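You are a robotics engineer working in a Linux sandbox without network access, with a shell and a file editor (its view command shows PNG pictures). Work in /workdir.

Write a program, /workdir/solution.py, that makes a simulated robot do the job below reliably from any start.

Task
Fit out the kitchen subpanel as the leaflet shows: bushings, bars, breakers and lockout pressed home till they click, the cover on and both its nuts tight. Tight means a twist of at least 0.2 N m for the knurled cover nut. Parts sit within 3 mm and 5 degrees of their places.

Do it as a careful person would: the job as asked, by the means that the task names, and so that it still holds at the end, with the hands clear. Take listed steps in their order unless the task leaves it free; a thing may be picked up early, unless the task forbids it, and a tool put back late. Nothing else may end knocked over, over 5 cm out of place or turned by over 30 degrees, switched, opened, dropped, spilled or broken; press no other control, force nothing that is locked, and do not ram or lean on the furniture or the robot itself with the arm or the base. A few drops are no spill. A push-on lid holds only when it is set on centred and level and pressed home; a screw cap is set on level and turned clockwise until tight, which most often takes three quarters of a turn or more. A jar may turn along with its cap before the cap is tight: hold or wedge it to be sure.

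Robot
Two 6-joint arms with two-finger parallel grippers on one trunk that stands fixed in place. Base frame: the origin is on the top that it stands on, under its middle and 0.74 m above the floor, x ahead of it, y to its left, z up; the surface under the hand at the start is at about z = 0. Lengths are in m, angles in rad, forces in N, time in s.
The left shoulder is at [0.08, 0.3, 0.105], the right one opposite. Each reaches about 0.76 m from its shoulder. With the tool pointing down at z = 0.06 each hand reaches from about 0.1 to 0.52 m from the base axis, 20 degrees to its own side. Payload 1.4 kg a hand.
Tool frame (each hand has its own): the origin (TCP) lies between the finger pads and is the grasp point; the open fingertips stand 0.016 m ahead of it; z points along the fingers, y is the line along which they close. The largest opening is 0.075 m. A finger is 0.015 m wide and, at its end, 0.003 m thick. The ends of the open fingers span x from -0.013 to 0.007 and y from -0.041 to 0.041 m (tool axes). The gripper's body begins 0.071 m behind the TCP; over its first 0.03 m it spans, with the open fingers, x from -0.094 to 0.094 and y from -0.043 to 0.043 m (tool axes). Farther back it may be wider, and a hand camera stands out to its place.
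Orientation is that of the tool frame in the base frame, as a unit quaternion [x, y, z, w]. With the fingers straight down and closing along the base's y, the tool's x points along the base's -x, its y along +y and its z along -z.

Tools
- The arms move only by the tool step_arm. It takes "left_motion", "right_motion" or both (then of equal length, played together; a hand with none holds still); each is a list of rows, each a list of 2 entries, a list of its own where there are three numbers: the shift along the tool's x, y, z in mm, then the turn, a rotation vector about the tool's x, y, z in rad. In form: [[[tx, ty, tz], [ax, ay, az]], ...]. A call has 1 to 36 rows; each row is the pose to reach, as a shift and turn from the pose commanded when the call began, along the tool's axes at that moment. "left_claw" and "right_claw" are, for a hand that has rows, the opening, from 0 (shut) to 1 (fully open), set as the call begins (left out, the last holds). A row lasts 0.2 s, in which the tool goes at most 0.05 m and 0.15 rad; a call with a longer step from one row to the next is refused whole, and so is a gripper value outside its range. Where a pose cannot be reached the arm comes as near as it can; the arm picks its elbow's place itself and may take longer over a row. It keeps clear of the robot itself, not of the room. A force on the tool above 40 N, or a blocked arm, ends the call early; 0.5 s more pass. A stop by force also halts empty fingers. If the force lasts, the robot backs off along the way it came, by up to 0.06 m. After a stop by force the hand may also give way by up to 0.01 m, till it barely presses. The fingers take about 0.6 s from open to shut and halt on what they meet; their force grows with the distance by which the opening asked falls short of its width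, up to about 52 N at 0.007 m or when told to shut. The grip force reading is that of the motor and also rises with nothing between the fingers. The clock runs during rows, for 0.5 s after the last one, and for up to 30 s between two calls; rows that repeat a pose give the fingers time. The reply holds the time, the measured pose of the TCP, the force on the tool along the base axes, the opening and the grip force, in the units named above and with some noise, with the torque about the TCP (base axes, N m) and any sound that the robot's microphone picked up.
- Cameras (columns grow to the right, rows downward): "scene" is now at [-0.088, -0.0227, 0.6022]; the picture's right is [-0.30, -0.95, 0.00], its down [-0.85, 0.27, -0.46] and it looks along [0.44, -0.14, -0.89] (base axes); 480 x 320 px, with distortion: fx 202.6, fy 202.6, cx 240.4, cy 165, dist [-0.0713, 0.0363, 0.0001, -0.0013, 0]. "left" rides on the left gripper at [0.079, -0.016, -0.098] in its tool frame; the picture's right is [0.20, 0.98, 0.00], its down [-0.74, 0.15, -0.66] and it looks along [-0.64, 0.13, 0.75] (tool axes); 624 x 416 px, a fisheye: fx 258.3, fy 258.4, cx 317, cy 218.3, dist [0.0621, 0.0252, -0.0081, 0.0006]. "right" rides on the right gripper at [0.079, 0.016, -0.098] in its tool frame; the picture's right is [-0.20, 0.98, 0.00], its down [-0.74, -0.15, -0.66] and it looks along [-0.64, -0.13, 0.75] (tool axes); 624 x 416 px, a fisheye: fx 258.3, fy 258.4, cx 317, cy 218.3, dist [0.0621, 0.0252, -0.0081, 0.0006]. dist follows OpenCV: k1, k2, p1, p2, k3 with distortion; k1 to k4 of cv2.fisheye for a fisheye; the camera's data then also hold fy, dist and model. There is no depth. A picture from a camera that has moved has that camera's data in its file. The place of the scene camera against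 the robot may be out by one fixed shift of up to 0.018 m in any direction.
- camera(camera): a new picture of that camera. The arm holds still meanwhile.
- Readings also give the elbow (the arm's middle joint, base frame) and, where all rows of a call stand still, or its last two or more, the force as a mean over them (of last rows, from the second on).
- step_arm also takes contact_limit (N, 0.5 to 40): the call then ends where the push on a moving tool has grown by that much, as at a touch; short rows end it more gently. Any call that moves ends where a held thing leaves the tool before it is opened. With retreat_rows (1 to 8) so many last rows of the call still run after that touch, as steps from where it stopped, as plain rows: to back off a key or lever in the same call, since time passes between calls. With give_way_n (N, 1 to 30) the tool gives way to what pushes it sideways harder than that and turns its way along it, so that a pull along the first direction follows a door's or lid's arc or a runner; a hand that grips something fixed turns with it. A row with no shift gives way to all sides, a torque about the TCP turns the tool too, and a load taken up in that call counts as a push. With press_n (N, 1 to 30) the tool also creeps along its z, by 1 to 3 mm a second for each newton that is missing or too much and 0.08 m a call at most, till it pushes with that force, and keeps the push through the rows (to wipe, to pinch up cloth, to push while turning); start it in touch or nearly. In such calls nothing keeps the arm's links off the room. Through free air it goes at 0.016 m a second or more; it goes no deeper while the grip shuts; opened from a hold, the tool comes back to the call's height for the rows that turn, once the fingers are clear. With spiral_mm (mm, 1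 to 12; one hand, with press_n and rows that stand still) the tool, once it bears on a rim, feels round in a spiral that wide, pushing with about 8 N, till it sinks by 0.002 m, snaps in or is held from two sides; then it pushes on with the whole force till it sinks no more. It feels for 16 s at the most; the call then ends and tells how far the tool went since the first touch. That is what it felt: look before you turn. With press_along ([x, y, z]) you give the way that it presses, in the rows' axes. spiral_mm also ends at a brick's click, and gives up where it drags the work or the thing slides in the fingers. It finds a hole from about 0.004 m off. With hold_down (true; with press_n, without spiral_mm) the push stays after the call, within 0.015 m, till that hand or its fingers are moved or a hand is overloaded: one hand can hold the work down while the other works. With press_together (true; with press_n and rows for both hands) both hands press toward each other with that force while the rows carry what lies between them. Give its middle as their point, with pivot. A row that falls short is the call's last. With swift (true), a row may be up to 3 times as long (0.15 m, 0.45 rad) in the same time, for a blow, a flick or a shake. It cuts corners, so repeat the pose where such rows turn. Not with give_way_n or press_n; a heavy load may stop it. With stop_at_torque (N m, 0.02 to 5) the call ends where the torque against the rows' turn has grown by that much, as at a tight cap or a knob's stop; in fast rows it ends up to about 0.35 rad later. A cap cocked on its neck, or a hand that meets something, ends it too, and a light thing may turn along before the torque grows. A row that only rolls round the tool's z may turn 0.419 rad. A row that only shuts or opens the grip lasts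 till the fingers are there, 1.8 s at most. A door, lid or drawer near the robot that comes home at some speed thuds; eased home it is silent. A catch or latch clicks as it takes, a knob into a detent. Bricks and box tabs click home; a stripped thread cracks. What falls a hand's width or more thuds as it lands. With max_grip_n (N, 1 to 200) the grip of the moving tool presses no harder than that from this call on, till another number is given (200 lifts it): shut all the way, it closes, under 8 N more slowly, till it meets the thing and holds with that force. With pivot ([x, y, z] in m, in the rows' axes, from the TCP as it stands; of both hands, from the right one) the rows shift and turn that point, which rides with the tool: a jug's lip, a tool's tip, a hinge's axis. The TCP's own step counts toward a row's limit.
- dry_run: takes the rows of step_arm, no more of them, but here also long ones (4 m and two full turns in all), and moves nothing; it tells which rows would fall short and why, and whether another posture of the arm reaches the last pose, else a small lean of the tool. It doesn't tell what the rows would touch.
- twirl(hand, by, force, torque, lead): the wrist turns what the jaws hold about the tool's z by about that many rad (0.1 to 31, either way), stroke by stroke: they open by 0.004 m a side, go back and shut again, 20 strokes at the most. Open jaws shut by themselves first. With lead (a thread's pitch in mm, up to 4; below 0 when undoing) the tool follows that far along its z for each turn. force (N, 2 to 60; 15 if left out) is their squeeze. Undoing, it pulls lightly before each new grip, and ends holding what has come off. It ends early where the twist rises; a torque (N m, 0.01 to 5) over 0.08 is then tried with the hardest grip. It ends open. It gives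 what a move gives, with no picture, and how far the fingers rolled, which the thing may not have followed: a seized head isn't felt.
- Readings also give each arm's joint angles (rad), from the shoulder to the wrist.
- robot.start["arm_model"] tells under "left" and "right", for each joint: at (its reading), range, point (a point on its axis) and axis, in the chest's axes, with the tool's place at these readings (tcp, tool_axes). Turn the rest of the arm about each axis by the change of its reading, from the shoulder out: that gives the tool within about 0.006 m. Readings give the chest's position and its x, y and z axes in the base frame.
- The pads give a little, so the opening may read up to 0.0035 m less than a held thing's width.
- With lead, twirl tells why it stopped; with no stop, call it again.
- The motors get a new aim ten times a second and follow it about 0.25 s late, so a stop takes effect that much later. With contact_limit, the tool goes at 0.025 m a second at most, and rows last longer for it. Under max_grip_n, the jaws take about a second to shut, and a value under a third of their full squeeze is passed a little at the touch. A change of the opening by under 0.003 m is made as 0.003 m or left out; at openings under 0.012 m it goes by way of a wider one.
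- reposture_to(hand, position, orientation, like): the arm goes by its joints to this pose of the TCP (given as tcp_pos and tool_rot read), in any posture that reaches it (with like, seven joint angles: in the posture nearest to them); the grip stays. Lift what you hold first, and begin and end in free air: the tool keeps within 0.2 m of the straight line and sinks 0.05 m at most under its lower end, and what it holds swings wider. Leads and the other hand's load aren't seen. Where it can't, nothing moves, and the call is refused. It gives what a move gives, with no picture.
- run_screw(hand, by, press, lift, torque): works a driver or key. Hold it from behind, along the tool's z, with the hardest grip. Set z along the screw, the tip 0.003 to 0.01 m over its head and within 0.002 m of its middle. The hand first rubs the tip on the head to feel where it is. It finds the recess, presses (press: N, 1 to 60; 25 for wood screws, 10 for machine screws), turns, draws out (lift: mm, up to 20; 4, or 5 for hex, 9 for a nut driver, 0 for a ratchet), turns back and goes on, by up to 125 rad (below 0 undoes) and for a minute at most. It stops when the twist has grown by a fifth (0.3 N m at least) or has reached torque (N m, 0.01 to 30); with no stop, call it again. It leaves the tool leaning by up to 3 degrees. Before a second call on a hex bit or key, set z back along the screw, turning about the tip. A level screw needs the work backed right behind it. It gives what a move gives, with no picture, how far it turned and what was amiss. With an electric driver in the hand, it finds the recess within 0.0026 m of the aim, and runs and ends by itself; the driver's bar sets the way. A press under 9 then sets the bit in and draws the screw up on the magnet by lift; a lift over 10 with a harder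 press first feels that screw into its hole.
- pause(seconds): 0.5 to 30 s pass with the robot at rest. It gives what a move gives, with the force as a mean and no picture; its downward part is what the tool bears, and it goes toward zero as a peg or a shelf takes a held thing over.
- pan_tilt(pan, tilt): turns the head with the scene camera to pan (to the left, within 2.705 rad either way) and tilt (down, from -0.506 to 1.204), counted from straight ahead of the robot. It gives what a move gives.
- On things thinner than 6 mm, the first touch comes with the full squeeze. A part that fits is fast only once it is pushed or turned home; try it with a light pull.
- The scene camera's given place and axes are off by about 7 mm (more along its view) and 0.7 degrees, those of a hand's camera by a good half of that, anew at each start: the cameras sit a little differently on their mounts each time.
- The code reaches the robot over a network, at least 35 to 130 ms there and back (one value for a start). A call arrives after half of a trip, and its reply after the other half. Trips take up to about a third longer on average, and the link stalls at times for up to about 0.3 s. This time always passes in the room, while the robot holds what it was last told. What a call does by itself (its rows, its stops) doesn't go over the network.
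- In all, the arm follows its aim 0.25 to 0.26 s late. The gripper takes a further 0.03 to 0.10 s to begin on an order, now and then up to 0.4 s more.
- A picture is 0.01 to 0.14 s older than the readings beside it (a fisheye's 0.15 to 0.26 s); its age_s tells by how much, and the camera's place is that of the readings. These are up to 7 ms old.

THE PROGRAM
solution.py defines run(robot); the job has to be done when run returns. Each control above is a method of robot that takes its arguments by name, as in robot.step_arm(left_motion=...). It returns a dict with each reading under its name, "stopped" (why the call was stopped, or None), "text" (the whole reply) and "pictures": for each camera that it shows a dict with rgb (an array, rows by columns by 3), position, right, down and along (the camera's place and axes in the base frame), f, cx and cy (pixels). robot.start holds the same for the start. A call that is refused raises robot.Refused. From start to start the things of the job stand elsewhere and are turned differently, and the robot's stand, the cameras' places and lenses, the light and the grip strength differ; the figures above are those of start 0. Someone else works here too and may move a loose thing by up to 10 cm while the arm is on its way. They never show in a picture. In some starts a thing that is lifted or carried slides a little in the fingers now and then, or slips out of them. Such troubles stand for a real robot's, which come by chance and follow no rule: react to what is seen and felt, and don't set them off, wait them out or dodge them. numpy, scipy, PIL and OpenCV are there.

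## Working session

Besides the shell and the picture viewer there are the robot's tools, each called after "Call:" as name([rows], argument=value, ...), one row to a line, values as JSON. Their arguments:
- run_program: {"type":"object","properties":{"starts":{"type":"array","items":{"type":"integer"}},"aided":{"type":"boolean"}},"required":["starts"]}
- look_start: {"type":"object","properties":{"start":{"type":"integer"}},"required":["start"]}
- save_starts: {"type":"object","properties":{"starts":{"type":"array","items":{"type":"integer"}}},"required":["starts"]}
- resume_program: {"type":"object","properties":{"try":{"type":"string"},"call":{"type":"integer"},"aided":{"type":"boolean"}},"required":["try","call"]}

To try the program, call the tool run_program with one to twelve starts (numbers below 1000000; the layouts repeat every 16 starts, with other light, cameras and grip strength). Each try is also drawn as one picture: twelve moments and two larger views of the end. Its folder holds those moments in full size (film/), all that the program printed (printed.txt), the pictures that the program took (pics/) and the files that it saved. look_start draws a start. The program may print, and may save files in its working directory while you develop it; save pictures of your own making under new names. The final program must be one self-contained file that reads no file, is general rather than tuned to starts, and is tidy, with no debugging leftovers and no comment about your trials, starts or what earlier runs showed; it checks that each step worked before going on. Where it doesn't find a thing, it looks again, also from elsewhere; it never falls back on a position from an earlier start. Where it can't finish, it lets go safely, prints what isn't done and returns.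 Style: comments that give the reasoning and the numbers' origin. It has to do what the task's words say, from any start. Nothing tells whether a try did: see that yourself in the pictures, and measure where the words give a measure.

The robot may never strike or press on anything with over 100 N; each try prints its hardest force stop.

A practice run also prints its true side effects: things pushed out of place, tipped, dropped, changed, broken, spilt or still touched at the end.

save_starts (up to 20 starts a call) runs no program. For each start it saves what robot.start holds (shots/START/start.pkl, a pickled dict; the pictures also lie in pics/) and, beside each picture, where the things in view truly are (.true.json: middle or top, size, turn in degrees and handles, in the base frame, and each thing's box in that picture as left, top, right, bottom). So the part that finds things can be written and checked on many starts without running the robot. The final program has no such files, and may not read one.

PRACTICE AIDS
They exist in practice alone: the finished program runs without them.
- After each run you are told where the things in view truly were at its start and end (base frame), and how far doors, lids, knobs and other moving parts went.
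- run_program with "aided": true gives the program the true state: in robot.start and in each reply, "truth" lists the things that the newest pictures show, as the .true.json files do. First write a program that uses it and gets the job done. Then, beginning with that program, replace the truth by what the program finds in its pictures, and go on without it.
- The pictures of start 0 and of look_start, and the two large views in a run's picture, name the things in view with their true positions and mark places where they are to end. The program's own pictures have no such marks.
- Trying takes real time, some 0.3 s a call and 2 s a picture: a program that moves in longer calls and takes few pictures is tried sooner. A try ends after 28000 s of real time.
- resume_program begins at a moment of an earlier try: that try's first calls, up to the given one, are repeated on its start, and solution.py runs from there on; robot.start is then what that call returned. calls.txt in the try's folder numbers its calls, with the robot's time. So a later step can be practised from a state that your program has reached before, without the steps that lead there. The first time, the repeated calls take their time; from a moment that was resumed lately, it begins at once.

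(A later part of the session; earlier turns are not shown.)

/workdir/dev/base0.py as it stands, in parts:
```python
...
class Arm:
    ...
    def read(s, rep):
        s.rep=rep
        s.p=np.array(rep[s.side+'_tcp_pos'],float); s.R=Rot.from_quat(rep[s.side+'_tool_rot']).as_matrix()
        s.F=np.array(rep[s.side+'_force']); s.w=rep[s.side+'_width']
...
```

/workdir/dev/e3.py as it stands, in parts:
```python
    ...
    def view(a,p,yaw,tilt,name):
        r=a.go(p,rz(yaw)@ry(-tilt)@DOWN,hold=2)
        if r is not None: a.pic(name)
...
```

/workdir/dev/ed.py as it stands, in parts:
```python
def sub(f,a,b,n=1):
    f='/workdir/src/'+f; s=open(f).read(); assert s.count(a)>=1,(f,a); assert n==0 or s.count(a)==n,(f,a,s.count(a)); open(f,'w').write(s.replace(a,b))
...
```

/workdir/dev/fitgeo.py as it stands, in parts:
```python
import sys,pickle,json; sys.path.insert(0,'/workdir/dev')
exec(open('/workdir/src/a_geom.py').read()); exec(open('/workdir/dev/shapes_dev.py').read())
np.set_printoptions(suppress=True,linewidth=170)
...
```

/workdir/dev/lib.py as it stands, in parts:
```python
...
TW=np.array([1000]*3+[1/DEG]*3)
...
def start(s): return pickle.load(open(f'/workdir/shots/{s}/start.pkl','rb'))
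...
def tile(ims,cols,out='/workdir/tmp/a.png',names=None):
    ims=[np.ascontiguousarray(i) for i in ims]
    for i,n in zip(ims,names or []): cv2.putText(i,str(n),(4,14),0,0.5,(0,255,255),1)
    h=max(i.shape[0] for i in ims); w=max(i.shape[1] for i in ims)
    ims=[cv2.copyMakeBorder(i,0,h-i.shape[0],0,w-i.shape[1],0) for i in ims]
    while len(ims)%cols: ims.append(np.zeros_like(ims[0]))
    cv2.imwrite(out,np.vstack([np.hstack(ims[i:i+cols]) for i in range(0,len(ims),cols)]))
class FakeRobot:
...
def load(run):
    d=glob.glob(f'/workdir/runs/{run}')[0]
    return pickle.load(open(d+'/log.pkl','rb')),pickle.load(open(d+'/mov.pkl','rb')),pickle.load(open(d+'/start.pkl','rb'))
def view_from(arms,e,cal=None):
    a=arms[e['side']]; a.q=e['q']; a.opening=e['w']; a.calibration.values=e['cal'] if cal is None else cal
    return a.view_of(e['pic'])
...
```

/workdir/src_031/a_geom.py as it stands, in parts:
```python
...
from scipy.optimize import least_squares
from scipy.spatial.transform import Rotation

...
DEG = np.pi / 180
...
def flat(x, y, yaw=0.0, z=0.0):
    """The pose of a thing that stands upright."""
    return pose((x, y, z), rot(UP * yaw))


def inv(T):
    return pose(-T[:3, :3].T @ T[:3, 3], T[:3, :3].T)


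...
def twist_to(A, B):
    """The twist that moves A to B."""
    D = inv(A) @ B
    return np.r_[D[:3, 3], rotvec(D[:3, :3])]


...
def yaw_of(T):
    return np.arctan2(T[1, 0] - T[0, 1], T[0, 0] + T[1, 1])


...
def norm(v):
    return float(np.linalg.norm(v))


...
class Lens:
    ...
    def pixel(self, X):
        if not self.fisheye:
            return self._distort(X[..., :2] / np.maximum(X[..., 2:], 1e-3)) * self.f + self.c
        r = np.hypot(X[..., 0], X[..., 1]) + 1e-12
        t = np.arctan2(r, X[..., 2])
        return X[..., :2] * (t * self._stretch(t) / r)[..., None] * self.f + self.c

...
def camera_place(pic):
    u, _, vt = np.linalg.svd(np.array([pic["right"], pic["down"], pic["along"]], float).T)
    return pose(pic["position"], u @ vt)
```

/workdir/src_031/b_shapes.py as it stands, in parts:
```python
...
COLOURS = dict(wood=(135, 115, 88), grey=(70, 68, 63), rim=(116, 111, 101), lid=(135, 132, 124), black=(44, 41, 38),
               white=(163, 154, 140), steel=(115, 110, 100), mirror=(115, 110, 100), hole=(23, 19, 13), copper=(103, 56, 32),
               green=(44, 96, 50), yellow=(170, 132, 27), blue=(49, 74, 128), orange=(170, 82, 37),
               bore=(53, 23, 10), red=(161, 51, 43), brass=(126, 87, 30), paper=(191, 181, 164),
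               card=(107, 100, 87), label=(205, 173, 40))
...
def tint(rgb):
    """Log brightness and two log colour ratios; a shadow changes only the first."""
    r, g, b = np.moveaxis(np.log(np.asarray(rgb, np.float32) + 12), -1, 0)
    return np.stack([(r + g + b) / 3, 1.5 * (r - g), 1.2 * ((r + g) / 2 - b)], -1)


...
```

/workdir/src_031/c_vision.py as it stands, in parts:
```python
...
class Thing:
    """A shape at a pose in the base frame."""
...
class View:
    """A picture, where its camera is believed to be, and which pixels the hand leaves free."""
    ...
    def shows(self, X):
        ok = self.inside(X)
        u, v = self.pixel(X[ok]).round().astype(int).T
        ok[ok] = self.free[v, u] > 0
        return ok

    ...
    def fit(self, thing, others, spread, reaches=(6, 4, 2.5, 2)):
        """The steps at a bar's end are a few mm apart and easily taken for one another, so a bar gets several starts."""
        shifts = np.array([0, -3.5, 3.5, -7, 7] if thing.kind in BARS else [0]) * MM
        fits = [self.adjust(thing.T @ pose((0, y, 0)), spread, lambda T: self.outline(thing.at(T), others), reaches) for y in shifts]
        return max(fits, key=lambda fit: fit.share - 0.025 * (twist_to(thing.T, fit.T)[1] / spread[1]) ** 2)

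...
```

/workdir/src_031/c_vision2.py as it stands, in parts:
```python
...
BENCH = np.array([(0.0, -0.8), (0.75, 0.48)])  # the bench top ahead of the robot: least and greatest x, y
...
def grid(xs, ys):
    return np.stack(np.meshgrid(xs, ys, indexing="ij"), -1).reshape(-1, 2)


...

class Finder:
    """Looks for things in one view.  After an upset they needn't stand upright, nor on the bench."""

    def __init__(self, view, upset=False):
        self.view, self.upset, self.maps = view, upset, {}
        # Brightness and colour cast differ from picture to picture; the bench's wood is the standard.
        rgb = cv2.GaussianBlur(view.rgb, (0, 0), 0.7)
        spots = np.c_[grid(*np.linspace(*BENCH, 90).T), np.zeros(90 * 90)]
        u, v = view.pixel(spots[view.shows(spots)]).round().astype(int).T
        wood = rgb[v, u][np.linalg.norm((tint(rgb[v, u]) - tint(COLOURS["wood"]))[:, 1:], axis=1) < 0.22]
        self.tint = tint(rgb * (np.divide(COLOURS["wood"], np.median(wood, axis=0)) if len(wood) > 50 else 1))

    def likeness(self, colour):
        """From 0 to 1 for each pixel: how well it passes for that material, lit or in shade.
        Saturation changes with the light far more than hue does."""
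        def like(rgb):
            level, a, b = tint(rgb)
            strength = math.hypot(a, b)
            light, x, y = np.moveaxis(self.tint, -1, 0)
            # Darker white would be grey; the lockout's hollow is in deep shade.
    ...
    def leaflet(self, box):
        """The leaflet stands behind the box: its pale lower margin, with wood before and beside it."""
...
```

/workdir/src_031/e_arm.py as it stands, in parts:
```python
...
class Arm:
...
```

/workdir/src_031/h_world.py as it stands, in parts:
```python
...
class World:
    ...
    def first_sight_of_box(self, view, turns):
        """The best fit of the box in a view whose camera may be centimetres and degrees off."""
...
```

View /workdir/tmp/a.png

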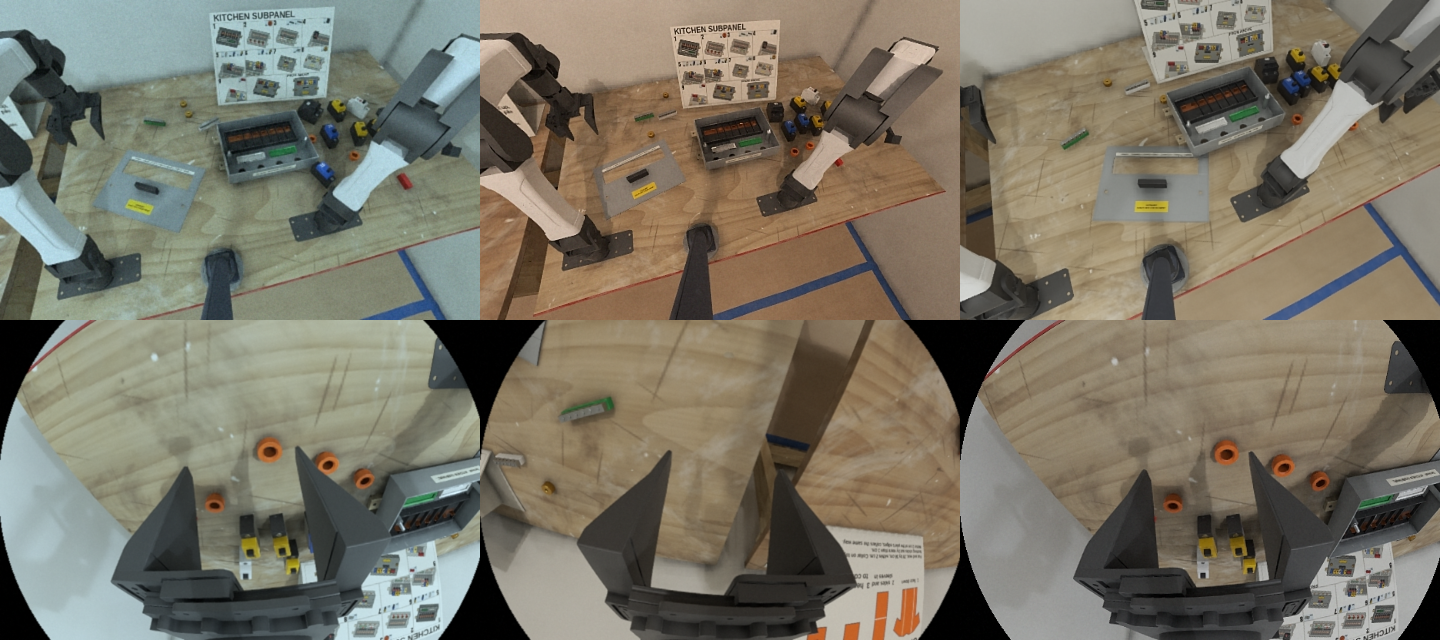

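```bash
cd /workdir/dev; grep -n "tint(\|\.rgb\|Finder(" ../src/[d-j]*.py | cut -c1-170; cat > /tmp/p1.py <<'E'
from ed import *
sub('c_vision2.py','''class Finder:
    """Looks for things in one view.  After an upset they needn't stand upright, nor on the bench."""

    def __init__(self, view, upset=False):
        self.view, self.upset, self.maps = view, upset, {}
        # Brightness and colour cast differ from picture to picture; the bench's wood is the standard.
        rgb = cv2.GaussianBlur(view.rgb, (0, 0), 0.7)
        spots = np.c_[grid(*np.linspace(*BENCH, 90).T), np.zeros(90 * 90)]
        u, v = view.pixel(spots[view.shows(spots)]).round().astype(int).T
        wood = rgb[v, u][np.linalg.norm((tint(rgb[v, u]) - tint(COLOURS["wood"]))[:, 1:], axis=1) < 0.22]
        self.tint = tint(rgb * (np.divide(COLOURS["wood"], np.median(wood, axis=0)) if len(wood) > 50 else 1))
''','''def balanced(view):
    """The view's picture with its brightness and colour cast taken out; the bench's wood is the standard."""
    rgb = cv2.GaussianBlur(view.rgb, (0, 0), 0.7)
    spots = np.c_[grid(*np.linspace(*BENCH, 90).T), np.zeros(90 * 90)]
    u, v = view.pixel(spots[view.shows(spots)]).round().astype(int).T
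    # A camera's cast may be larger than the step from grey to wood, so these two commonest hues are sought as a pair.
    hues, casts = tint(rgb[::12, ::12][view.free[::12, ::12] > 0])[:, 1:], grid(*[np.arange(-0.6, 0.61, 0.04)] * 2)
    wood, grey = ((cdist(casts + tint(COLOURS[colour])[1:], hues) < 0.08).sum(1) for colour in ("wood", "rim"))
    hue = tint(COLOURS["wood"])[1:] + casts[np.argmax(wood * (grey + 5))]
    wood = rgb[v, u][np.linalg.norm(tint(rgb[v, u])[:, 1:] - hue, axis=1) < 0.18]
    return rgb * (np.divide(COLOURS["wood"], np.median(wood, axis=0)) if len(wood) > 50 else 1)


class Finder:
    """Looks for things in one view.  After an upset they needn't stand upright, nor on the bench."""

    def __init__(self, view, upset=False):
        self.view, self.upset, self.tint, self.maps = view, upset, tint(balanced(view)), {}
''')
sub('a_geom.py','from scipy.spatial.transform import Rotation','from scipy.spatial.distance import cdist\nfrom scipy.spatial.transform import Rotation')
E
PYTHONPATH=. python /tmp/p1.py
cat > t98.py <<'E'
from lib import *
# gains found by balanced(): steadiness over a run, also with a made-up cast
def gain(v):
    b=balanced(v); r=cv2.GaussianBlur(v.rgb,(0,0),0.7); g=b.reshape(-1,3).sum(0)/r.reshape(-1,3).sum(0); l=np.log(g)
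    return np.array([l.mean(),1.5*(l[0]-l[1]),1.2*((l[0]+l[1])/2-l[2])])
for run in sys.argv[1:]:
    log,mov,st=load(run); arms={k:Arm(FakeRobot(st),k) for k in ('left','right')}
    for side in ('right','left'):
        out=[]
        for cast in ((1,1,1),(0.78,1.0,1.12),(1.15,1,0.85)):
            G=[]; t0=time.time()
            for e in log:
                if e['side']==side:
                    v=view_from(arms,e); v.rgb=np.minimum(v.rgb*np.float32(cast),255); G.append(gain(v))
            if not G: continue
            G=np.array(G); d=np.linalg.norm(G[:,1:]-np.median(G[:,1:],0),axis=1); out.append('%s max %.2f n>0.06 %d'%(np.median(G[:,1:],0).round(2),d.max(),(d>0.06).sum()))
        print(run,side,len(G),' | '.join(out),'%.3f s'%((time.time()-t0)/max(1,len(G))))
E
python t98.py 031_start22{2,3,5} & python t98.py 031_start23{1,2} 031_start227; wait
```

```text
../src/h_world.py:49:        finder, best = Finder(view), Fit(None, None, 0.0, 0)
../src/h_world.py:83:        finder, eye, held = Finder(view, self.upset), view.place[:3, 3], list(held)
../src/i_job.py:56:                self.world.leaflet = Thing("leaflet", Finder(view).leaflet(self.world.box)[1])
../src/i_job.py:101:        wood = cv2.erode(Finder(scene).likeness("wood"), np.ones((5, 5)))[tuple(uv.round().astype(int).T[::-1])]
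031_start222 right 100 [0.04 0.05] max 0.14 n>0.06 3 | [0.41 0.33] max 0.31 n>0.06 2 | [-0.17 -0.23] max 0.15 n>0.06 3 0.031 s
031_start222 left 24 [-0.03 -0.  ] max 0.03 n>0.06 0 | [0.35 0.28] max 0.06 n>0.06 1 | [-0.24 -0.28] max 0.05 n>0.06 0 0.031 s
031_start223 right 107 [-0.04 -0.04] max 0.04 n>0.06 0 | [0.33 0.25] max 0.03 n>0.06 0 | [-0.25 -0.31] max 0.04 n>0.06 0 0.036 s
031_start223 left 44 [-0.02 -0.02] max 0.04 n>0.06 0 | [0.35 0.26] max 0.04 n>0.06 0 | [-0.23 -0.3 ] max 0.04 n>0.06 0 0.034 s
031_start225 right 138 [-0.05 -0.02] max 0.07 n>0.06 2 | [0.32 0.26] max 0.09 n>0.06 2 | [-0.26 -0.3 ] max 0.07 n>0.06 2 0.036 s
031_start225 left 22 [0.03 0.06] max 0.05 n>0.06 0 | [0.4  0.35] max 0.06 n>0.06 0 | [-0.18 -0.21] max 0.05 n>0.06 0 0.034 s
031_start231 right 118 [0.03 0.05] max 0.03 n>0.06 0 | [0.41 0.34] max 0.03 n>0.06 0 | [-0.17 -0.22] max 0.03 n>0.06 0 0.032 s
031_start231 left 30 [0.07 0.09] max 0.04 n>0.06 0 | [0.44 0.37] max 0.05 n>0.06 0 | [-0.14 -0.19] max 0.05 n>0.06 0 0.038 s
031_start232 right 159 [-0.02 -0.03] max 0.22 n>0.06 3 | [0.35 0.26] max 0.28 n>0.06 2 | [-0.23 -0.3 ] max 0.25 n>0.06 3 0.036 s
031_start232 left 20 [-0.08 -0.09] max 0.03 n>0.06 0 | [0.29 0.19] max 0.03 n>0.06 0 | [-0.29 -0.37] max 0.03 n>0.06 0 0.035 s
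031_start227 right 114 [ 0.01 -0.  ] max 0.05 n>0.06 0 | [0.38 0.28] max 0.04 n>0.06 0 | [-0.19 -0.28] max 0.05 n>0.06 0 0.037 s
031_start227 left 32 [-0.05 -0.07] max 0.12 n>0.06 1 | [0.32 0.22] max 0.11 n>0.06 1 | [-0.26 -0.34] max 0.04 n>0.06 0 0.036 s
```

```bash
cd /workdir/dev; cat > t99.py <<'E'
from lib import *
exec(open('t98.py').read().split('for run in')[0].split('from lib import *')[1])
ims=[];names=[]
for run in sys.argv[1:]:
    log,mov,st=load(run); arms={k:Arm(FakeRobot(st),k) for k in ('left','right')}
    for side in ('right','left'):
        I=[i for i,e in enumerate(log) if e['side']==side]
        G=np.array([gain(view_from(arms,log[i])) for i in I]); d=G-np.median(G,0)
        for i,x in zip(I,d):
            if norm(x[1:])>0.06: ims.append(cv2.resize(log[i]['pic']['rgb'][::-1,::-1,::-1],None,fx=0.55,fy=0.55)); names.append('%s %d %s'%(run[-3:],i,x.round(2)))
print(names); tile(ims,4,names=names)
E
python t99.py 031_start222 031_start232 031_start227 031_start225
```

```text
['222 40 [-0.06  0.04  0.07]', '222 41 [-0.08  0.04  0.07]', '222 42 [0.48 0.04 0.13]', '232 64 [0.53 0.06 0.12]', '232 65 [0.9  0.07 0.21]', '232 101 [0.02 0.02 0.06]', '227 124 [0.51 0.05 0.11]', '225 33 [ 1.07 -0.06 -0.03]', '225 98 [ 0.32 -0.04 -0.04]']
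```

View /workdir/tmp/a.png

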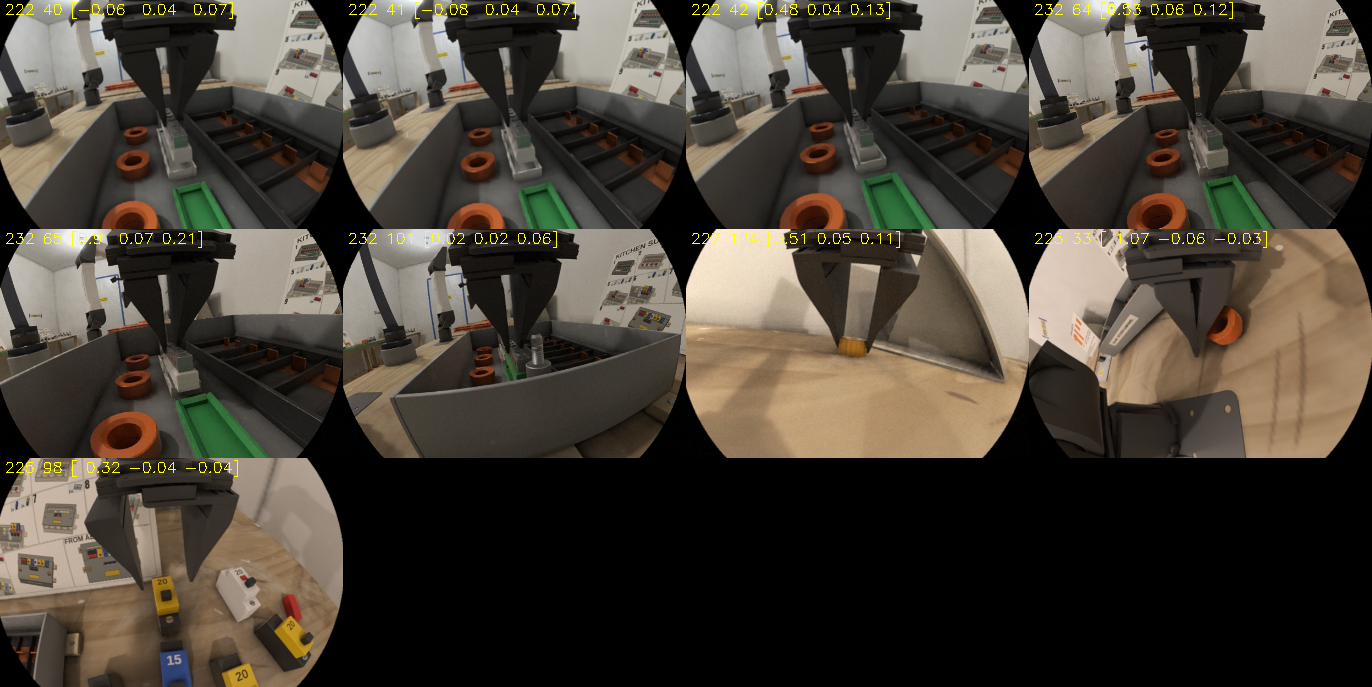

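```bash
cd /workdir/dev; cat t90.py t90s.py | head -60; cat > t100.py <<'E'
from lib import *
def gains(view):
    rgb = cv2.GaussianBlur(view.rgb, (0, 0), 0.7)
    spots = np.c_[grid(*np.linspace(*BENCH, 90).T), np.zeros(90 * 90)]
    u, v = view.pixel(spots[view.shows(spots)]).round().astype(int).T
    hues, casts = tint(rgb[::12, ::12][view.free[::12, ::12] > 0])[:, 1:], grid(*[np.arange(-0.6, 0.61, 0.04)] * 2)
    wood, grey = ((cdist(casts + tint(COLOURS[colour])[1:], hues) < 0.08).sum(1) for colour in ("wood", "rim"))
    hue = tint(COLOURS["wood"])[1:] + casts[np.argmax(wood * (grey + 5))]
    A=rgb[v,u]; B=rgb[::4,::4][view.free[::4,::4]>0]; out=[]
    for S,r,h in ((A,0.22,tint(COLOURS["wood"])[1:]),(A,0.18,hue),(A,0.1,hue),(B,0.18,hue),(B,0.1,hue)):
        w=S[np.linalg.norm(tint(S)[:,1:]-h,axis=1)<r]
        out.append(tint(np.median(w,0)) if len(w)>50 else np.zeros(3))
    return out
D=[];M=[]
for run in sys.argv[1:]:
    log,mov,st=load(run); arms={k:Arm(FakeRobot(st),k) for k in ('left','right')}
    for side in ('right','left'):
        V=[view_from(arms,e) for e in log if e['side']==side and e['w']>0.03]
        G=np.array([gains(v) for v in V if v.place[2,3]>0.13]); D.append(G-np.median(G,0)); M.append(np.median(G,0)-np.median(G,0)[0])
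D=np.concatenate(D); print(len(D))
for k in range(5): print(k,'shift',np.mean(M,0)[k],'sd',D[:,k].std(0),'light off>0.2: %d >0.3: %d'%((abs(D[:,k,0])>0.2).sum(),(abs(D[:,k,0])>0.3).sum()),'hue off>0.04: %d'%(np.linalg.norm(D[:,k,1:],axis=1)>0.04).sum())
E
python t100.py 031_start22{2,3,4,5,6,7,8,9} 031_start23{0,1,2}
```

```text
from lib import *
from collections import defaultdict
# how often a known upright part is found afresh, and false finds
R=defaultdict(list); FP=[]; miss=[]
for run in sys.argv[2:]:
    log,arms,fitted=world_of(run,0)
    idx=[i for i,e in enumerate(log[:-1]) if e['name'] in('survey','pick') and not e['held'] and e['things']][::3]
    for i in idx:
        e=log[i]; v=view_from(arms,e); w=box_at(log,arms,fitted,i); things=[w.box]+[Thing(k,T) for k,T in log[i+1]['things'][1:]]
        if log[i+1]['held']: things+=[Thing(k,T) for k,T in e['things'] if k==log[i+1]['held'][0] and not any(norm(T[:3,3]-t.T[:3,3])<0.02 for t in things)]
        f=Finder(v); eye=v.place[:3,3]
        for kind in RESTS:
            own=[t for t in things if t.kind==kind]
            if not own: continue
            others=[t for t in things if t.kind!=kind]; found=f.search(kind,others,NEAR)
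            for t in own:
                n=len(v.outline(t,[o for o in things if o is not t])[0]); full=v.shows(apply(t.T,t.shape.points)).mean()
                hit=any(norm((p.middle-t.middle)[:2])<0.02 for p in found)
                if n>=60 and full>0.9 and norm(t.middle-eye)<0.34:
                    R[kind].append(hit)
                    if not hit: miss.append((run,i,kind))
            FP+=[(run,i,kind,p.middle.round(2).tolist()) for p in found if not any(norm((p.middle-t.middle)[:2])<0.03 for t in own)]
pickle.dump((dict(R),FP,miss),open(f'../tmp/det_{sys.argv[1]}.pkl','wb'))
import pickle,sys,collections
R=collections.defaultdict(list);FP=[];M=[]
for n in sys.argv[1:]:
    r,fp,m=pickle.load(open(f'/workdir/tmp/det_{n}.pkl','rb')); FP+=fp; M+=m
    for k,v in r.items(): R[k]+=v
print({k:f'{sum(v)}/{len(v)}' for k,v in R.items()}); print('FP',[(a[-3:],)+tuple(b) for a,*b in FP]); print('miss',[(a[-3:],b,c) for a,b,c in M])
711
0 shift [0. 0. 0.] sd [0.071 0.013 0.016] light off>0.2: 3 >0.3: 0 hue off>0.04: 27
1 shift [0.003 0.004 0.006] sd [0.071 0.009 0.009] light off>0.2: 7 >0.3: 0 hue off>0.04: 2
2 shift [0.011 0.005 0.009] sd [0.069 0.008 0.008] light off>0.2: 6 >0.3: 0 hue off>0.04: 1
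3 shift [0.002 0.008 0.01 ] sd [0.097 0.008 0.009] light off>0.2: 39 >0.3: 14 hue off>0.04: 3
4 shift [0.007 0.009 0.012] sd [0.091 0.008 0.008] light off>0.2: 33 >0.3: 8 hue off>0.04: 0
```

```bash
cd /workdir/dev; sed -i 's/- hue, axis=1) < 0.18\]/- hue, axis=1) < 0.11]/' ../src/c_vision2.py
time (python t90.py a 031_start22{2,3,4,5,6} & python t90.py b 031_start22{7,8,9} 031_start23{0,1,2}; wait); python t90s.py a b; python t92.py
```

```text
{'cover': '5/5', 'yellow': '89/89', 'white': '29/29', 'nut': '65/65', 'main': '21/22', 'bushing': '60/60', 'lockout': '29/29', 'blue': '60/62', 'neutral': '14/16', 'ground': '20/20'}
FP [('223', 29, 'white', [0.47, -0.58, 0.03]), ('226', 44, 'neutral', [0.66, -0.01, 0.01])]
miss [('225', 89, 'main'), ('231', 28, 'blue'), ('232', 60, 'neutral'), ('232', 70, 'neutral'), ('232', 80, 'blue')]
0 (0.7, [0.33, -0.14], 0); 1 (0.88, [0.34, -0.2], 0); 2 (0.91, [0.34, -0.2], 0); 3 (0.76, [0.32, -0.18], 1); 4 (0.86, [0.33, -0.21], 0); 5 (0.9, [0.32, -0.21], 1); 6 (0.55, [0.3, -0.29], 1); 7 (0.86, [0.32, -0.19], 1); 8 (0.84, [0.34, -0.21], 1); 9 (0.87, [0.32, -0.2], 0); 10 (0.92, [0.28, -0.15], 0); 11 (0.74, [0.33, -0.16], 0); 12 (0.89, [0.32, -0.21], 0); 13 (0.84, [0.34, -0.21], 1); 14 (0.9, [0.33, -0.18], 0); 15 (0.8, [0.31, -0.2], 0); 233 (0.75, [0.33, -0.19], 0); 1000 (0.79, [0.33, -0.19], 1); 1001 (0.82, [0.32, -0.2], 0); 1002 (0.66, [0.25, -0.15], 0); 1003 (0.89, [0.34, -0.14], 0); 1004 (0.88, [0.3, -0.19], 0); 1005 (0.88, [0.33, -0.21], 0); 1006 (0.76, [0.32, -0.2], 1); 1007 (0.79, [0.34, -0.19], 0); 1008 (0.91, [0.34, -0.14], 0); 1009 (0.84, [0.32, -0.2], 0); 1010 (0.92, [0.33, -0.19], 0); 1011 (0.85, [0.33, -0.2], 1); 1012 (0.86, [0.33, -0.19], 1); 1013 (0.93, [0.35, -0.19], 0); 1014 (0.88, [0.35, -0.28], 0); 1015 (0.84, [0.32, -0.21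], 0); 1016 (0.91, [0.33, -0.22], -1); 1017 (0.92, [0.32, -0.2], 0); 1018 (0.82, [0.27, -0.13], 0); 1019 (0.88, [0.33, -0.13], 1); 1020 (0.86, [0.34, -0.21], 0); 1021 (0.88, [0.32, -0.19], 1); 1022 (0.89, [0.33, -0.19], 0); 1023 (0.91, [0.31, -0.19], -1); 1024 (0.86, [0.32, -0.15], 0); 1025 (0.88, [0.32, -0.18], 0); 1026 (0.9, [0.33, -0.2], 0); 1027 (0.79, [0.32, -0.18], 0); 1028 (0.87, [0.34, -0.19], 0); 1029 (0.9, [0.31, -0.21], 0); 1030 (0.86, [0.34, -0.3], 1); 1031 (0.68, [0.31, -0.21], 0); 1032 (0.84, [0.33, -0.19], 1); 1033 (0.81, [0.33, -0.18], 0); 1034 (0.84, [0.28, -0.16], 1); 1035 (0.93, [0.33, -0.16], -1); 1036 (0.68, [0.32, -0.21], 1); 1037 (0.86, [0.34, -0.19], 1); 1038 (0.88, [0.33, -0.19], 0); 1039 (0.83, [0.32, -0.18], 1); 1040 (0.85, [0.33, -0.16], -1); 1041 (0.85, [0.34, -0.17], 0); 1042 (0.85, [0.34, -0.21], 1); 1043 (0.77, [0.33, -0.19], 0); 1044 (0.92, [0.33, -0.2], -1); 1045 (0.91, [0.34, -0.2], 0); 1046 (0.8, [0.32, -0.28], 1); 1047 (0.85, [0.33, -0.21], 0); 1048 (0.9, [0.32, -0.19], 1); 1049 (0.87, [0.33, -0.2], 0); 1050 (0.93, [0.29, -0.15], 0); 1051 (0.87, [0.33, -0.14], 0); 1052 (0.62, [0.32, -0.21], 1); 1053 (0.86, [0.32, -0.21], -1); 1054 (0.85, [0.32, -0.21], 0); 1055 (0.78, [0.33, -0.2], 0); 1056 (0.9, [0.32, -0.13], 1); 1057 (0.89, [0.32, -0.21], 0); 1058 (0.91, [0.32, -0.2], 0); 1059 (0.92, [0.33, -0.21], 0); 1060 (0.92, [0.33, -0.19], 0); 1061 (0.85, [0.34, -0.19], 0); 1062 (0.87, [0.33, -0.3], 0); 1063 (0.81, [0.34, -0.18], 0); 1064 (0.92, [0.33, -0.19], 0); 1065 (0.9, [0.3, -0.2], 0); 1066 (0.89, [0.29, -0.15], 0); 1067 (0.91, [0.32, -0.15], 0); 1068 (0.87, [0.33, -0.22], 0); 1069 (0.86, [0.34, -0.19], 1); 1070 (0.82, [0.31, -0.18], 1); 1071 (0.78, [0.31, -0.19], 1); 1072 (0.81, [0.34, -0.13], 0); 1073 (0.89, [0.32, -0.18], 0); 1074 (0.79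, [0.33, -0.18], 1); 1075 (0.88, [0.32, -0.19], 1); 1076 (0.64, [0.35, -0.2], 0); 1077 (0.86, [0.32, -0.2], 0); 1078 (0.92, [0.32, -0.3], 1); 
real	2m20.467s
user	4m1.741s
sys	0m0.859s
```

```bash
cd /workdir/dev; cat > t101.py <<'E'
from lib import *
L=pickle.load(open('/workdir/tmp/layouts2.pkl','rb')); out=[]
S=sorted(int(os.path.basename(d)) for d in glob.glob('/workdir/shots/*'))[int(sys.argv[1])::2]
for s in S:
    st=start(s); pic=st['pictures']['scene']; v=View(pic,camera_place(pic))
    w=World([]); fit=w.first_sight_of_box(v,np.arange(-42,43,6)*DEG); box=Thing("box", flat(*fit.T[:2, 3], yaw_of(fit.T)))
    sc,T=Finder(v).leaflet(box); b,l=L[s%16]; d=twist_to(inv(b)@l,inv(box.T)@T)*TW
    out.append((s,sc,d[0],d[1],d[5]))
O=np.array(out); print('sd',O[:,1:].std(0),'mean',O[:,1:].mean(0)); print(O[(abs(O[:,2])>12)|(abs(O[:,3])>20)|(abs(O[:,4])>5)].round(2))
E
(python t101.py 0 & python t101.py 1; wait); for s in 223 231 232; do grep -n "TROUBLE" ../runs/031_start$s/dev.txt | cut -c1-150; done
```

```text
sd [0.137 6.847 5.338 0.968] mean [ 1.366 -2.612  0.594  0.067]
[[1007.      1.31  -12.92   14.05   -0.12]
 [1031.      1.25  -15.3     5.21   -0.04]
 [1039.      1.17  -13.98    8.15   -0.12]
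 [1051.      1.27   14.96   -5.79   -0.13]
 [1055.      1.2   -13.98    8.15   -0.12]
 [1071.      1.11  -12.92   14.05   -0.12]]
sd [0.125 6.239 3.579 1.161] mean [ 1.39  -1.834  1.275 -0.394]
[[   3.      1.34  -14.79    1.68    0.1 ]
 [  15.      1.21  -12.92   14.05   -0.12]
 [1036.      1.24  -14.11    7.92    0.4 ]
 [1052.      1.25  -14.11    7.92    0.4 ]]
140:[354s p47 m131] TROUBLE the neutral isn't where it was
445:[1244s p125 m568] TROUBLE no nut is within reach
454:[1316s p131 m574] TROUBLE no nut is within reach
126:[323s p35 m118] TROUBLE the neutral isn't where it was
334:[816s p86 m381] TROUBLE the blue has slipped out
408:[1046s p111 m485] TROUBLE the nut has slipped out
149:[419s p56 m136] TROUBLE the neutral isn't where it was
189:[558s p68 m191] TROUBLE the neutral isn't home
208:[656s p78 m220] TROUBLE the neutral has slipped out
398:[1076s p130 m460] TROUBLE the yellow has slipped out
486:[1319s p156 m593] TROUBLE the nut has slipped out
```

```bash
cd /workdir; sed -n 1,330p src/j_job.py
```

```text
# ----------------------------------------------------------------------------
# Taking and setting down.
# ----------------------------------------------------------------------------

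PADS = pose(UP * 12 * MM)  # where the pads bear on a part, in tool axes
GRIPPED = np.r_[np.array([1.5, 0.7, 0.7]) * MM, np.array([0.5, 0.5, 0.7]) * DEG]  # sigmas of a part's pose as it is gripped
SLIP = np.r_[np.array([0.9, 0.4, 3.5]) * MM, np.array([0.7, 3.5, 0.7]) * DEG]     # and of a slide, about PADS
CARRY = CRUISE - 15 * MM   # a part's foot at this height is above the breakers that stand about
# To rake a part in, the hand lies on its side, which keeps the camera off the bench.  Each way to hold it has a
# cost, the hand's yaw and the lean's direction against the way back, the lean (rad), and the opening that lifts
# the hand's body clear while the lower finger does the work.  A finger that is askew lets a round part roll off.
RAKES = sorted((abs(askew) + abs(veer) / 2, side * np.pi / 2 + askew, veer, lean, opening)
               for side in (1, -1) for askew in (0, 0.2, -0.2, 0.4, -0.4) for veer in (0, 0.25, -0.25, 0.5, -0.5)
               for lean, opening in ((0, 0), (0.3, 0), (0.6, 0), (0.7, 0), (0.8, 0), (0.9, 0.025), (1.0, 0.05), (1.1, FULL_OPENING)))
# The hand's pose with a fingertip just behind the part, that fingertip in tool axes, the opening and the way to go.
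Rake = namedtuple("Rake", "T tip opening way cost")


def holds(arm, grip):
    return -4.5 < arm.opening / MM - grip.width < 4.0  # the pads give by up to 3.5 mm


def tips_height(T, opening):
    return apply(T, np.vstack(finger_points(opening)))[:, 2].min()


class Handler(Explorer):
    def look_aside(self, part):
        """Looks at a part in a tight spot from wherever it shows best, and keeps its pose against the box."""
        world, others = self.world, self.world.things(part)
        stations = [(arm, q) for arm in self.arms for yaw in np.arange(0, 360, 20) * DEG
                    if (q := vantage(arm, part.middle, yaw, 0.2, self.obstacles(arm))) is not None]
        if not stations:
            return
        arm, q = max(stations, key=lambda s: (1 + 0.3 * (s[0] is self.out))
                     * len(s[0].view_of(self.robot.start["pictures"][s[0].side], s[1]).outline(part, others)[0]))
        self.go(arm, q, FULL_OPENING)
        view = arm.look()
        world.update(view)
        box = world.see_box(arm, view) if part.seen_in is view else None
        if box is not None:
            T, sight = inv(box) @ part.T, (part.middle - view.place[:3, 3]) @ box[:3, :3]
            part.by_box = T if world.in_box(part) else shifted(T, -sight * part.at(T).foot / sight[2])  # both stand on the bench
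            part.T = settled(part.kind, world.box.T @ part.by_box)
            dev_print("  aside", T[:3, 3], part.by_box[:3, 3])  #DEV

    def locate(self, arm, part):
        """Looks, and tells whether the part's pose is now known in this view: by itself, or by way of the box."""
        view, before = arm.look(), part.T
        self.world.update(view)
        if part not in self.world.loose:
            raise Trouble(f"the {part.kind} isn't where it was")
        if part.seen_in is not view:
            box = None if part.by_box is None else self.world.see_box(arm, view)
            if box is None:
                dev_print("  UNSEEN", part.kind)  #DEV
                return False
            part.T = settled(part.kind, box @ part.by_box)
        if not MARKS[part.kind].period and part.T[2, 2] * before[2, 2] > 0.999:  # a round part's turn means nothing
            part.T = pose(part.T[:3, 3], before[:3, :3])
        return True

    def hover(self, arm, part, then):
        """Chooses a grasp and looks from high above it and again from close by, since the part may
        have been moved.  Returns the grasp, and how far above it the hand is."""
        grasp, unseen = None, 0
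        for _ in range(8):
            before = part.T
            if grasp is None:
                grasp, height = best_grasp(arm, part, self.obstacles(arm, part), then), None
                if grasp is None:
                    raise Trouble(f"the {part.kind} can't be gripped where it is")
            grip, T = grasp.grip, part.T @ grasp.reach
            opening, high = opening_for(grip, grip.play), max(CRUISE - part.foot - grip.low * MM, (grip.top - grip.low + 14) * MM)
            low = high if high < 55 * MM else (grip.top - grip.low + 14) * MM
            if height is None:
                try:
                    self.go(arm, above(arm, T, high), max(opening, WIDE))
                except Trouble:
                    part.shunned.append(T)
                    raise
                height = high
            else:
                arm.free_move(climb(arm, T, height, low))
                height = low
            if not self.locate(arm, part):
                part.shunned.append(T)
                grasp, unseen = None, unseen + 1
                if unseen == 2:
                    self.look_aside(part)
                continue
            shift = twist_to(before, part.T)
            dev_print("  pick", arm.side, part.kind, round(height / MM), (shift * TW).round(1), "z", round(part.foot / MM, 1), "cost", round(grasp.cost, 2), "lean", round(np.arccos(-grasp.hold[2, 2]), 2), round(norm(twist_to(grasp.hold, grasp.reach)[3:]), 2), "play", grip.play, grip.x)  #DEV
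            if norm(shift[:3]) > 15 * MM or norm(shift[3:]) > 10 * DEG \
                    or awkwardness(arm, part.T @ grasp.reach, opening, self.obstacles(arm, part), margin=0.3) == np.inf:
                grasp = None
            elif height == low:
                return grasp, height
        self.world.loose = [other for other in self.world.loose if other is not part]
        raise Trouble(f"the {part.kind} can't be made out")

    def feel_bench(self, arm, part, T, opening):
        """One picture tells a small part's distance only to some mm.  A light touch on the bench
        beside it tells its height, and with that where along the line of sight it is."""
        drop = tips_height(T, opening) - part.foot
        if abs(part.foot) > 12 * MM or awkwardness(arm, raised(T, -drop), opening, self.obstacles(arm, part), margin=0.3) == np.inf:
            return
        arm.line(raised(T, 10 * MM - drop), pace=0.3, rest=0)
        arm.touch(4, 19 * MM)
        rise = tips_height(arm.T, opening) - part.foot
        dev_print("  bench", round(rise / MM, 1), arm.force)  #DEV
        if abs(rise) > 8.5 * MM:
            self.back_off(arm, opening)
            raise Trouble(f"the fingers don't get down beside the {part.kind}")
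        sight = unit(part.middle - part.seen_in.place[:3, 3])  # the shallower it is, the less the height tells
        part.T = shifted(part.T, np.r_[sight[:2] * rise * sight[2] / max(sight[2] ** 2, 0.5), rise])

    def grip_part(self, arm, part, grasp, height):
        """From that height above the grasp, goes down and shuts the fingers.  Returns the pose aimed at."""
        grip, T = grasp.grip, part.T @ grasp.reach
        opening, start = opening_for(grip, grip.play), (grip.top - grip.low + 5) * MM
        arm.free_move(climb(arm, T, height, start), opening, rest=0)
        arm.settle(arm.calibration.tool(above(arm, T, start)), TIPS, 1.0 * MM)
        if grip.low < 16 and part.kind != "cover" and not (grip.yaws and part.tipped):
            self.feel_bench(arm, part, T, opening)
        T = raised(part.T @ grasp.reach, 6 * MM * grip.rests)
        arm.line(T, pace=0.3, rest=0)
        arm.settle(T, TIPS, 0.8 * MM)
        if grip.rests:
            arm.touch(4, 12 * MM)
        dev_print("  at grasp", (arm.T[:3, 3] - (part.T @ grasp.reach)[:3, 3]).round(4) * 1000, arm.force)  #DEV
        arm.grip(0.0, max_grip_n=200)
        dev_print("  gripped", round(arm.opening / MM, 1), grip.width, (arm.T[:3, 3] - (part.T @ grasp.reach)[:3, 3]).round(4) * 1000, arm.force)  #DEV
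        if not holds(arm, grip):
            self.back_off(arm, opening)
            raise Trouble(f"the fingers missed the {part.kind}")
        return T

    def pick(self, arm, part, then):
        """Grips a part and lifts it.  `then` tells for each grasp the cost of what is to follow."""
        dev_tag("pick")  #DEV
        self.last_seen = part.middle
        try:
            grasp, height = self.hover(arm, part, then)
            T = self.grip_part(arm, part, grasp, height)
        except Trouble:
            part.shunned.append(arm.T)
            raise
        self.world.loose.remove(part)
        # The pads centre the part between them; along them it stays where the hand came to stand.
        hold = grasp.hold if grasp.grip.rests else moved(grasp.hold, twist_to(T, arm.T) * (1, 0, 1, 0, 1, 0))
        arm.held, arm.grasp, self.last_seen = Thing(part.kind, inv(hold)), grasp, part.middle
        shown = self.note_hold(arm)
        self.draw_out(arm)
        arm.free_move(climb(arm, arm.T, 0, max(CARRY - part.foot, 20 * MM), arm.held.T[:3, 3]), rest=0)
        if not shown:
            self.note_hold(arm)

    def draw_out(self, arm):
        """The box stands on feet, and a corner of the cover may lie under it.  Then the cover is slid out before it's lifted."""
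        part, things = arm.held.at(arm.T @ arm.held.T), self.obstacles(arm)
        body = np.pad(apply(raised(part.T, -part.foot), part.shape.points), ((0, 0), (0, 1)))

        def gap(shifts):
            return min(clearance(body + np.r_[shift, 0], things) for shift in shifts)

        def overhead(way):
            return gap(way + UP * h for h in (0.012, 0.03, 0.06))

        if part.kind != "cover" or overhead(0 * UP) > 5 * MM:
            return
        needed = min(4 * MM, gap([0 * UP]) - MM)
        for length, yaw in itertools.product(np.arange(0.01, 0.13, 0.01), np.arange(0, 360, 15) * DEG):
            way = length * rot(UP * yaw)[:, 0]
            if overhead(way) > 10 * MM and gap(np.linspace(0 * way, way, 12)) > needed \
                    and awkwardness(arm, shifted(arm.T, way), arm.opening, things, 20 * MM) < np.inf:
                dev_print("  draw out", way)  #DEV
                return arm.line(shifted(arm.T, way + UP * 2 * MM), pace=0.15)

    def note_hold(self, arm):
        """Keeps how the part looks in the fingers, best while it still stands where it was seen.
        Returns whether most of it showed."""
        view, pads, part = arm.look(), arm.T @ PADS, arm.held.at(arm.T @ arm.held.T)
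        fit = view.fit(part, self.world.things(), spread_for(arm.held.T, GRIPPED), (4, 3, 2, 2))
        dev_print("    hold", round(fit.share, 2), fit.count, (twist_to(pads, fit.T @ inv(part.T) @ pads) * TW).round(1))  #DEV
        if fit.share > 0.6 and fit.count >= 25:
            part.T = fit.T
        P, *looks = view.edges_on(part, self.world.things())
        arm.held.T, arm.as_gripped = inv(arm.T) @ part.T, (inv(pads) @ part.T, [apply(inv(pads) @ part.T, P)] + looks)
        return fit.count >= 0.6 * len(view.outline(part, [])[0])

    def see_held(self, arm, view):
        """Measures how far the part has slid along the pads or turned between them since it was gripped.
        Returns whether it could be made out."""
        if not holds(arm, arm.grasp.grip):
            raise Trouble(f"the {arm.held.kind} has slipped out")
        (first, edges), pads = arm.as_gripped, arm.T @ PADS

        def outline(T):
            shown = view.shows(apply(T, edges[0]))
            return [column[shown] for column in edges]

        fit = view.adjust(arm.T @ arm.held.T @ inv(first), SLIP, outline, (2, 2))
        wide = max((view.adjust(moved(pads, np.array(guess) * SLIP), SLIP, outline, (10, 6, 4, 2, 2))
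                    for guess in ((0, 0, 0, 0, 0, 0), (0, 0, 2, 0, 0, 0), (0, 0, 0, 0, 2, 0), (0, 0, 0, 0, -2, 0))), key=lambda f: f.share)
        dev_print("    held", fit.count, *(f"{f.share:.2f} {(twist_to(pads, f.T) * TW)[[0, 2, 4]].round(1)}" for f in (fit, wide)), round(arm.opening / MM, 1))  #DEV
        # By chance 0.2 of the edges find a match where they were, and 0.35 somewhere near.
        fit = wide if wide.share > max(fit.share + 0.05, 0.4) else fit
        if fit.share < 0.3:
            return False
        # Under a pixel is the measure's own scatter.
        motion = np.linalg.norm(view.pixel(apply(fit.T, edges[0])) - view.pixel(apply(pads, edges[0])), axis=1).mean()
        arm.held.T = inv(arm.T) @ (fit.T if motion > 1.0 else pads) @ first
        if motion > 1.0: dev_print("    SLID", round(motion, 1), (twist_to(pads, fit.T) * TW)[[0, 2, 4]].round(1))  #DEV
        return True

    def back_off(self, arm, opening):
        """Lets go and rises straight up."""
        arm.held = None
        arm.grip(opening)
        arm.free_move(climb(arm, arm.T, 0, max(25 * MM, CRUISE + 5 * MM - apply(arm.T, TIPS)[2])))

    def free_spots(self, outline, near):
        """Poses on the bench, nearest to a point first, with a finger's room all round these points."""
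        things = self.world.things()
        sides = [np.linspace(a, b, 2 + int((b - a) / 0.016)) for a, b in zip(outline.min(0)[:2], outline.max(0)[:2])]
        skirt = np.pad(grid(*sides), ((0, 0), (0, 2)), constant_values=0.012)
        spots = CELLS[on_bench(CELLS[:, :2] + 0.06) & on_bench(CELLS[:, :2] - 0.06)]
        feet = np.array([arm.chain.base for arm in self.arms] + [SHAPES["mast"].middle * (1, 1, 0)])  # a hand needs room by these
        spots = [spot for spot in spots if spot[0] > 0.13 and np.linalg.norm(feet - spot, axis=1).min() > 0.18]
        for (x, y, _), yaw in itertools.product(sorted(spots, key=lambda spot: norm(spot[:2] - near[:2])), sorted(range(-150, 181, 30), key=abs)):
            if clearance(placed(T := flat(x, y, yaw * DEG), skirt), things) > 0.016:
                yield T

    def plan_setting_down(self, arm, then):
        """The held part's poses as it is let go and after that: as nearly upright as can be, and easy for the right hand."""
        kind, grasp, hold, best = arm.held.kind, arm.grasp, inv(arm.held.T), (np.inf, None, None)
        between = (self.world.box.T[:3, 3] + arm.chain.base) / 2
        options = RELEASES[kind][:1] if grasp.grip.yaws else itertools.chain(
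            *(releases_for(arm, kind, T, grasp.grip) for T in (hold, grasp.hold)))
        for release in itertools.islice(options, 6):
            outline, tried = np.vstack([apply(T, arm.held.shape.points) for T in (release.T, release.rest)]), 0
            for T in self.free_spots(outline, between):
                hand, there = T @ release.T @ hold, Thing(kind, T @ release.rest)
                folded = max(0, -1.8 - arm.solve(hand)[2])  # with the elbow bent much more, the wrist meets the arm's base
                cost = folded + awkwardness(arm, hand, opening_for(grasp.grip, 6), self.obstacles(arm), 15 * MM) if folded < 0.4 else np.inf
                if cost < best[0] and above(arm, hand, CARRY, arm.held.middle) is not None \
                        and (again := best_grasp(self.right, there, self.obstacles(self.right), ferrying if there.tipped else then, best[0] - cost)):
                    best = (cost + again.cost, T @ release.T, there.T)
                tried += best[0] < np.inf
                if best[0] < 0.45 + 1.8 * there.tipped or tried > 900:
                    break
            if best[0] < np.inf:
                dev_print("  set down at", best[1][:3, 3], "up", best[1][2, :3].round(2), round(best[0], 2), arm.solve(best[1] @ hold).round(2))  #DEV
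                return best[1:]
        raise Trouble(f"there is no room to set the {kind} down")

    def set_down(self, arm, then):
        dev_tag("set down")  #DEV
        kind, grip, foot = arm.held.kind, arm.grasp.grip, arm.held.middle
        place, rest = self.plan_setting_down(arm, then)
        self.go(arm, above(arm, place @ inv(arm.held.T), CARRY, foot))
        view = arm.look()
        self.see_held(arm, view)  # however it hangs in the fingers, it is best off on the bench
        self.world.update(view, [arm.held.at(arm.T @ arm.held.T)])
        T = place @ inv(arm.held.T)
        if clearance(placed(T, arm.hand(held=arm.held)), self.world.loose) < 3 * MM or not clears_bench(arm.hand(), raised(T, 8 * MM)):
            raise Trouble(f"something is in the {kind}'s way")
        arm.free_move(climb(arm, T, CARRY, 12 * MM, foot))
        arm.touch(4, 24 * MM)
        dev_print("  down", (twist_to(place, arm.T @ arm.held.T) * TW).round(1), arm.force)  #DEV
        arm.look()  #DEV
        part = Thing(kind, shifted(rest, (arm.T @ arm.held.T - place)[:3, 3]))
        part.facing, part.unsure = 1.0, not grip.yaws
        self.world.loose.append(part)
        if abs(T[2, 1]) > 0.4:  # a bar that leans on the lower finger sinks with it, and then slides off it
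            arm.held = None
            for opening in np.linspace(arm.opening, FULL_OPENING, 5)[1:]:
                arm.grip(opening, 0.4)
                arm.look()  #DEV
            arm.line(shifted(arm.T, -np.sign(T[2, 1]) * unit(T[:3, 1] * (1, 1, 0)) * 25 * MM), pace=0.15)
            arm.look()  #DEV
        self.back_off(arm, max(arm.opening, opening_for(grip, 6)))
        return part

    def plan_rake(self, arm, part):
        """The handiest way to draw a part to where it can be gripped, or None."""
        others, best = self.obstacles(arm, part), Rake(*[None] * 4, np.inf)
        body = np.c_[apply(part.T, part.shape.points), np.zeros(len(part.shape.points))]
        needed = min(5 * MM, clearance(body, others) - 0.3 * MM)

        @functools.lru_cache(None)
        def gripping(*way):
            grasps = (best_grasp(hand, part.at(shifted(part.T, way)), self.obstacles(hand, part), ferrying) for hand in self.arms)
            return next((grasp.cost - ferrying(grasp) for grasp in grasps if grasp), np.inf)

        for yaw in np.arange(0, 360, 15) * DEG:
            back = rot(UP * yaw)[:, 0]
            ways = [-length * back for length in (0.035, 0.06, 0.09)
                    if min(clearance(body - np.r_[length * f * back, 0], others) for f in (0.1, 0.25, 0.5, 0.75, 1)) >= needed]
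            behind = part.middle + back * (((body[:, :3] - part.middle) @ back).max() + 5 * MM)
            behind[2] = body[:, 2].max() - 4 * MM
            for cost, turn, veer, lean, opening in RAKES * bool(ways):
                if cost > best.cost:
                    break
                R = hand_down(yaw + turn, lean * rot(UP * (yaw + veer))[:2, 0])
                tip = np.array([1 * MM, -np.sign(R[2, 1]) * (opening / 2 + FINGER[0, 4]), TIP])
                T = pose(behind - R @ tip, R)
                cost, worst = cost + shunning(part, T), awkwardness(arm, T, opening, others, 10 * MM)
                for way in ways:
                    if cost + worst < best.cost:
                        worst = max(worst, *(awkwardness(arm, shifted(T, way * f), opening, others, 10 * MM) for f in (0.6, 1)))
                    if cost + worst < best.cost and (total := cost + worst + gripping(*way)) < best.cost \
                            and above(arm, T, CARRY, tip) is not None:
                        best = Rake(T, tip, opening, way, total)
        return best if best.cost < np.inf else None

    def rake(self, arm, part, plan):
        """Draws a low part that no grip gets at to where one does, under a fingertip that bears lightly on its far edge."""
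        dev_tag("rake")  #DEV
        self.last_seen, (T, tip, opening, way, _) = part.middle, plan
        dev_print("  rake", arm.side, part.T[:3, 3], arm.solve(T).round(2), tip, opening, way, plan.cost)  #DEV
        part.shunned.append(T)  # till it has worked
        for height in (CARRY, 25 * MM):
            self.go(arm, above(arm, T, height, tip), opening)
            before = part.middle
            self.locate(arm, part)
            T = shifted(T, part.middle - before)
```

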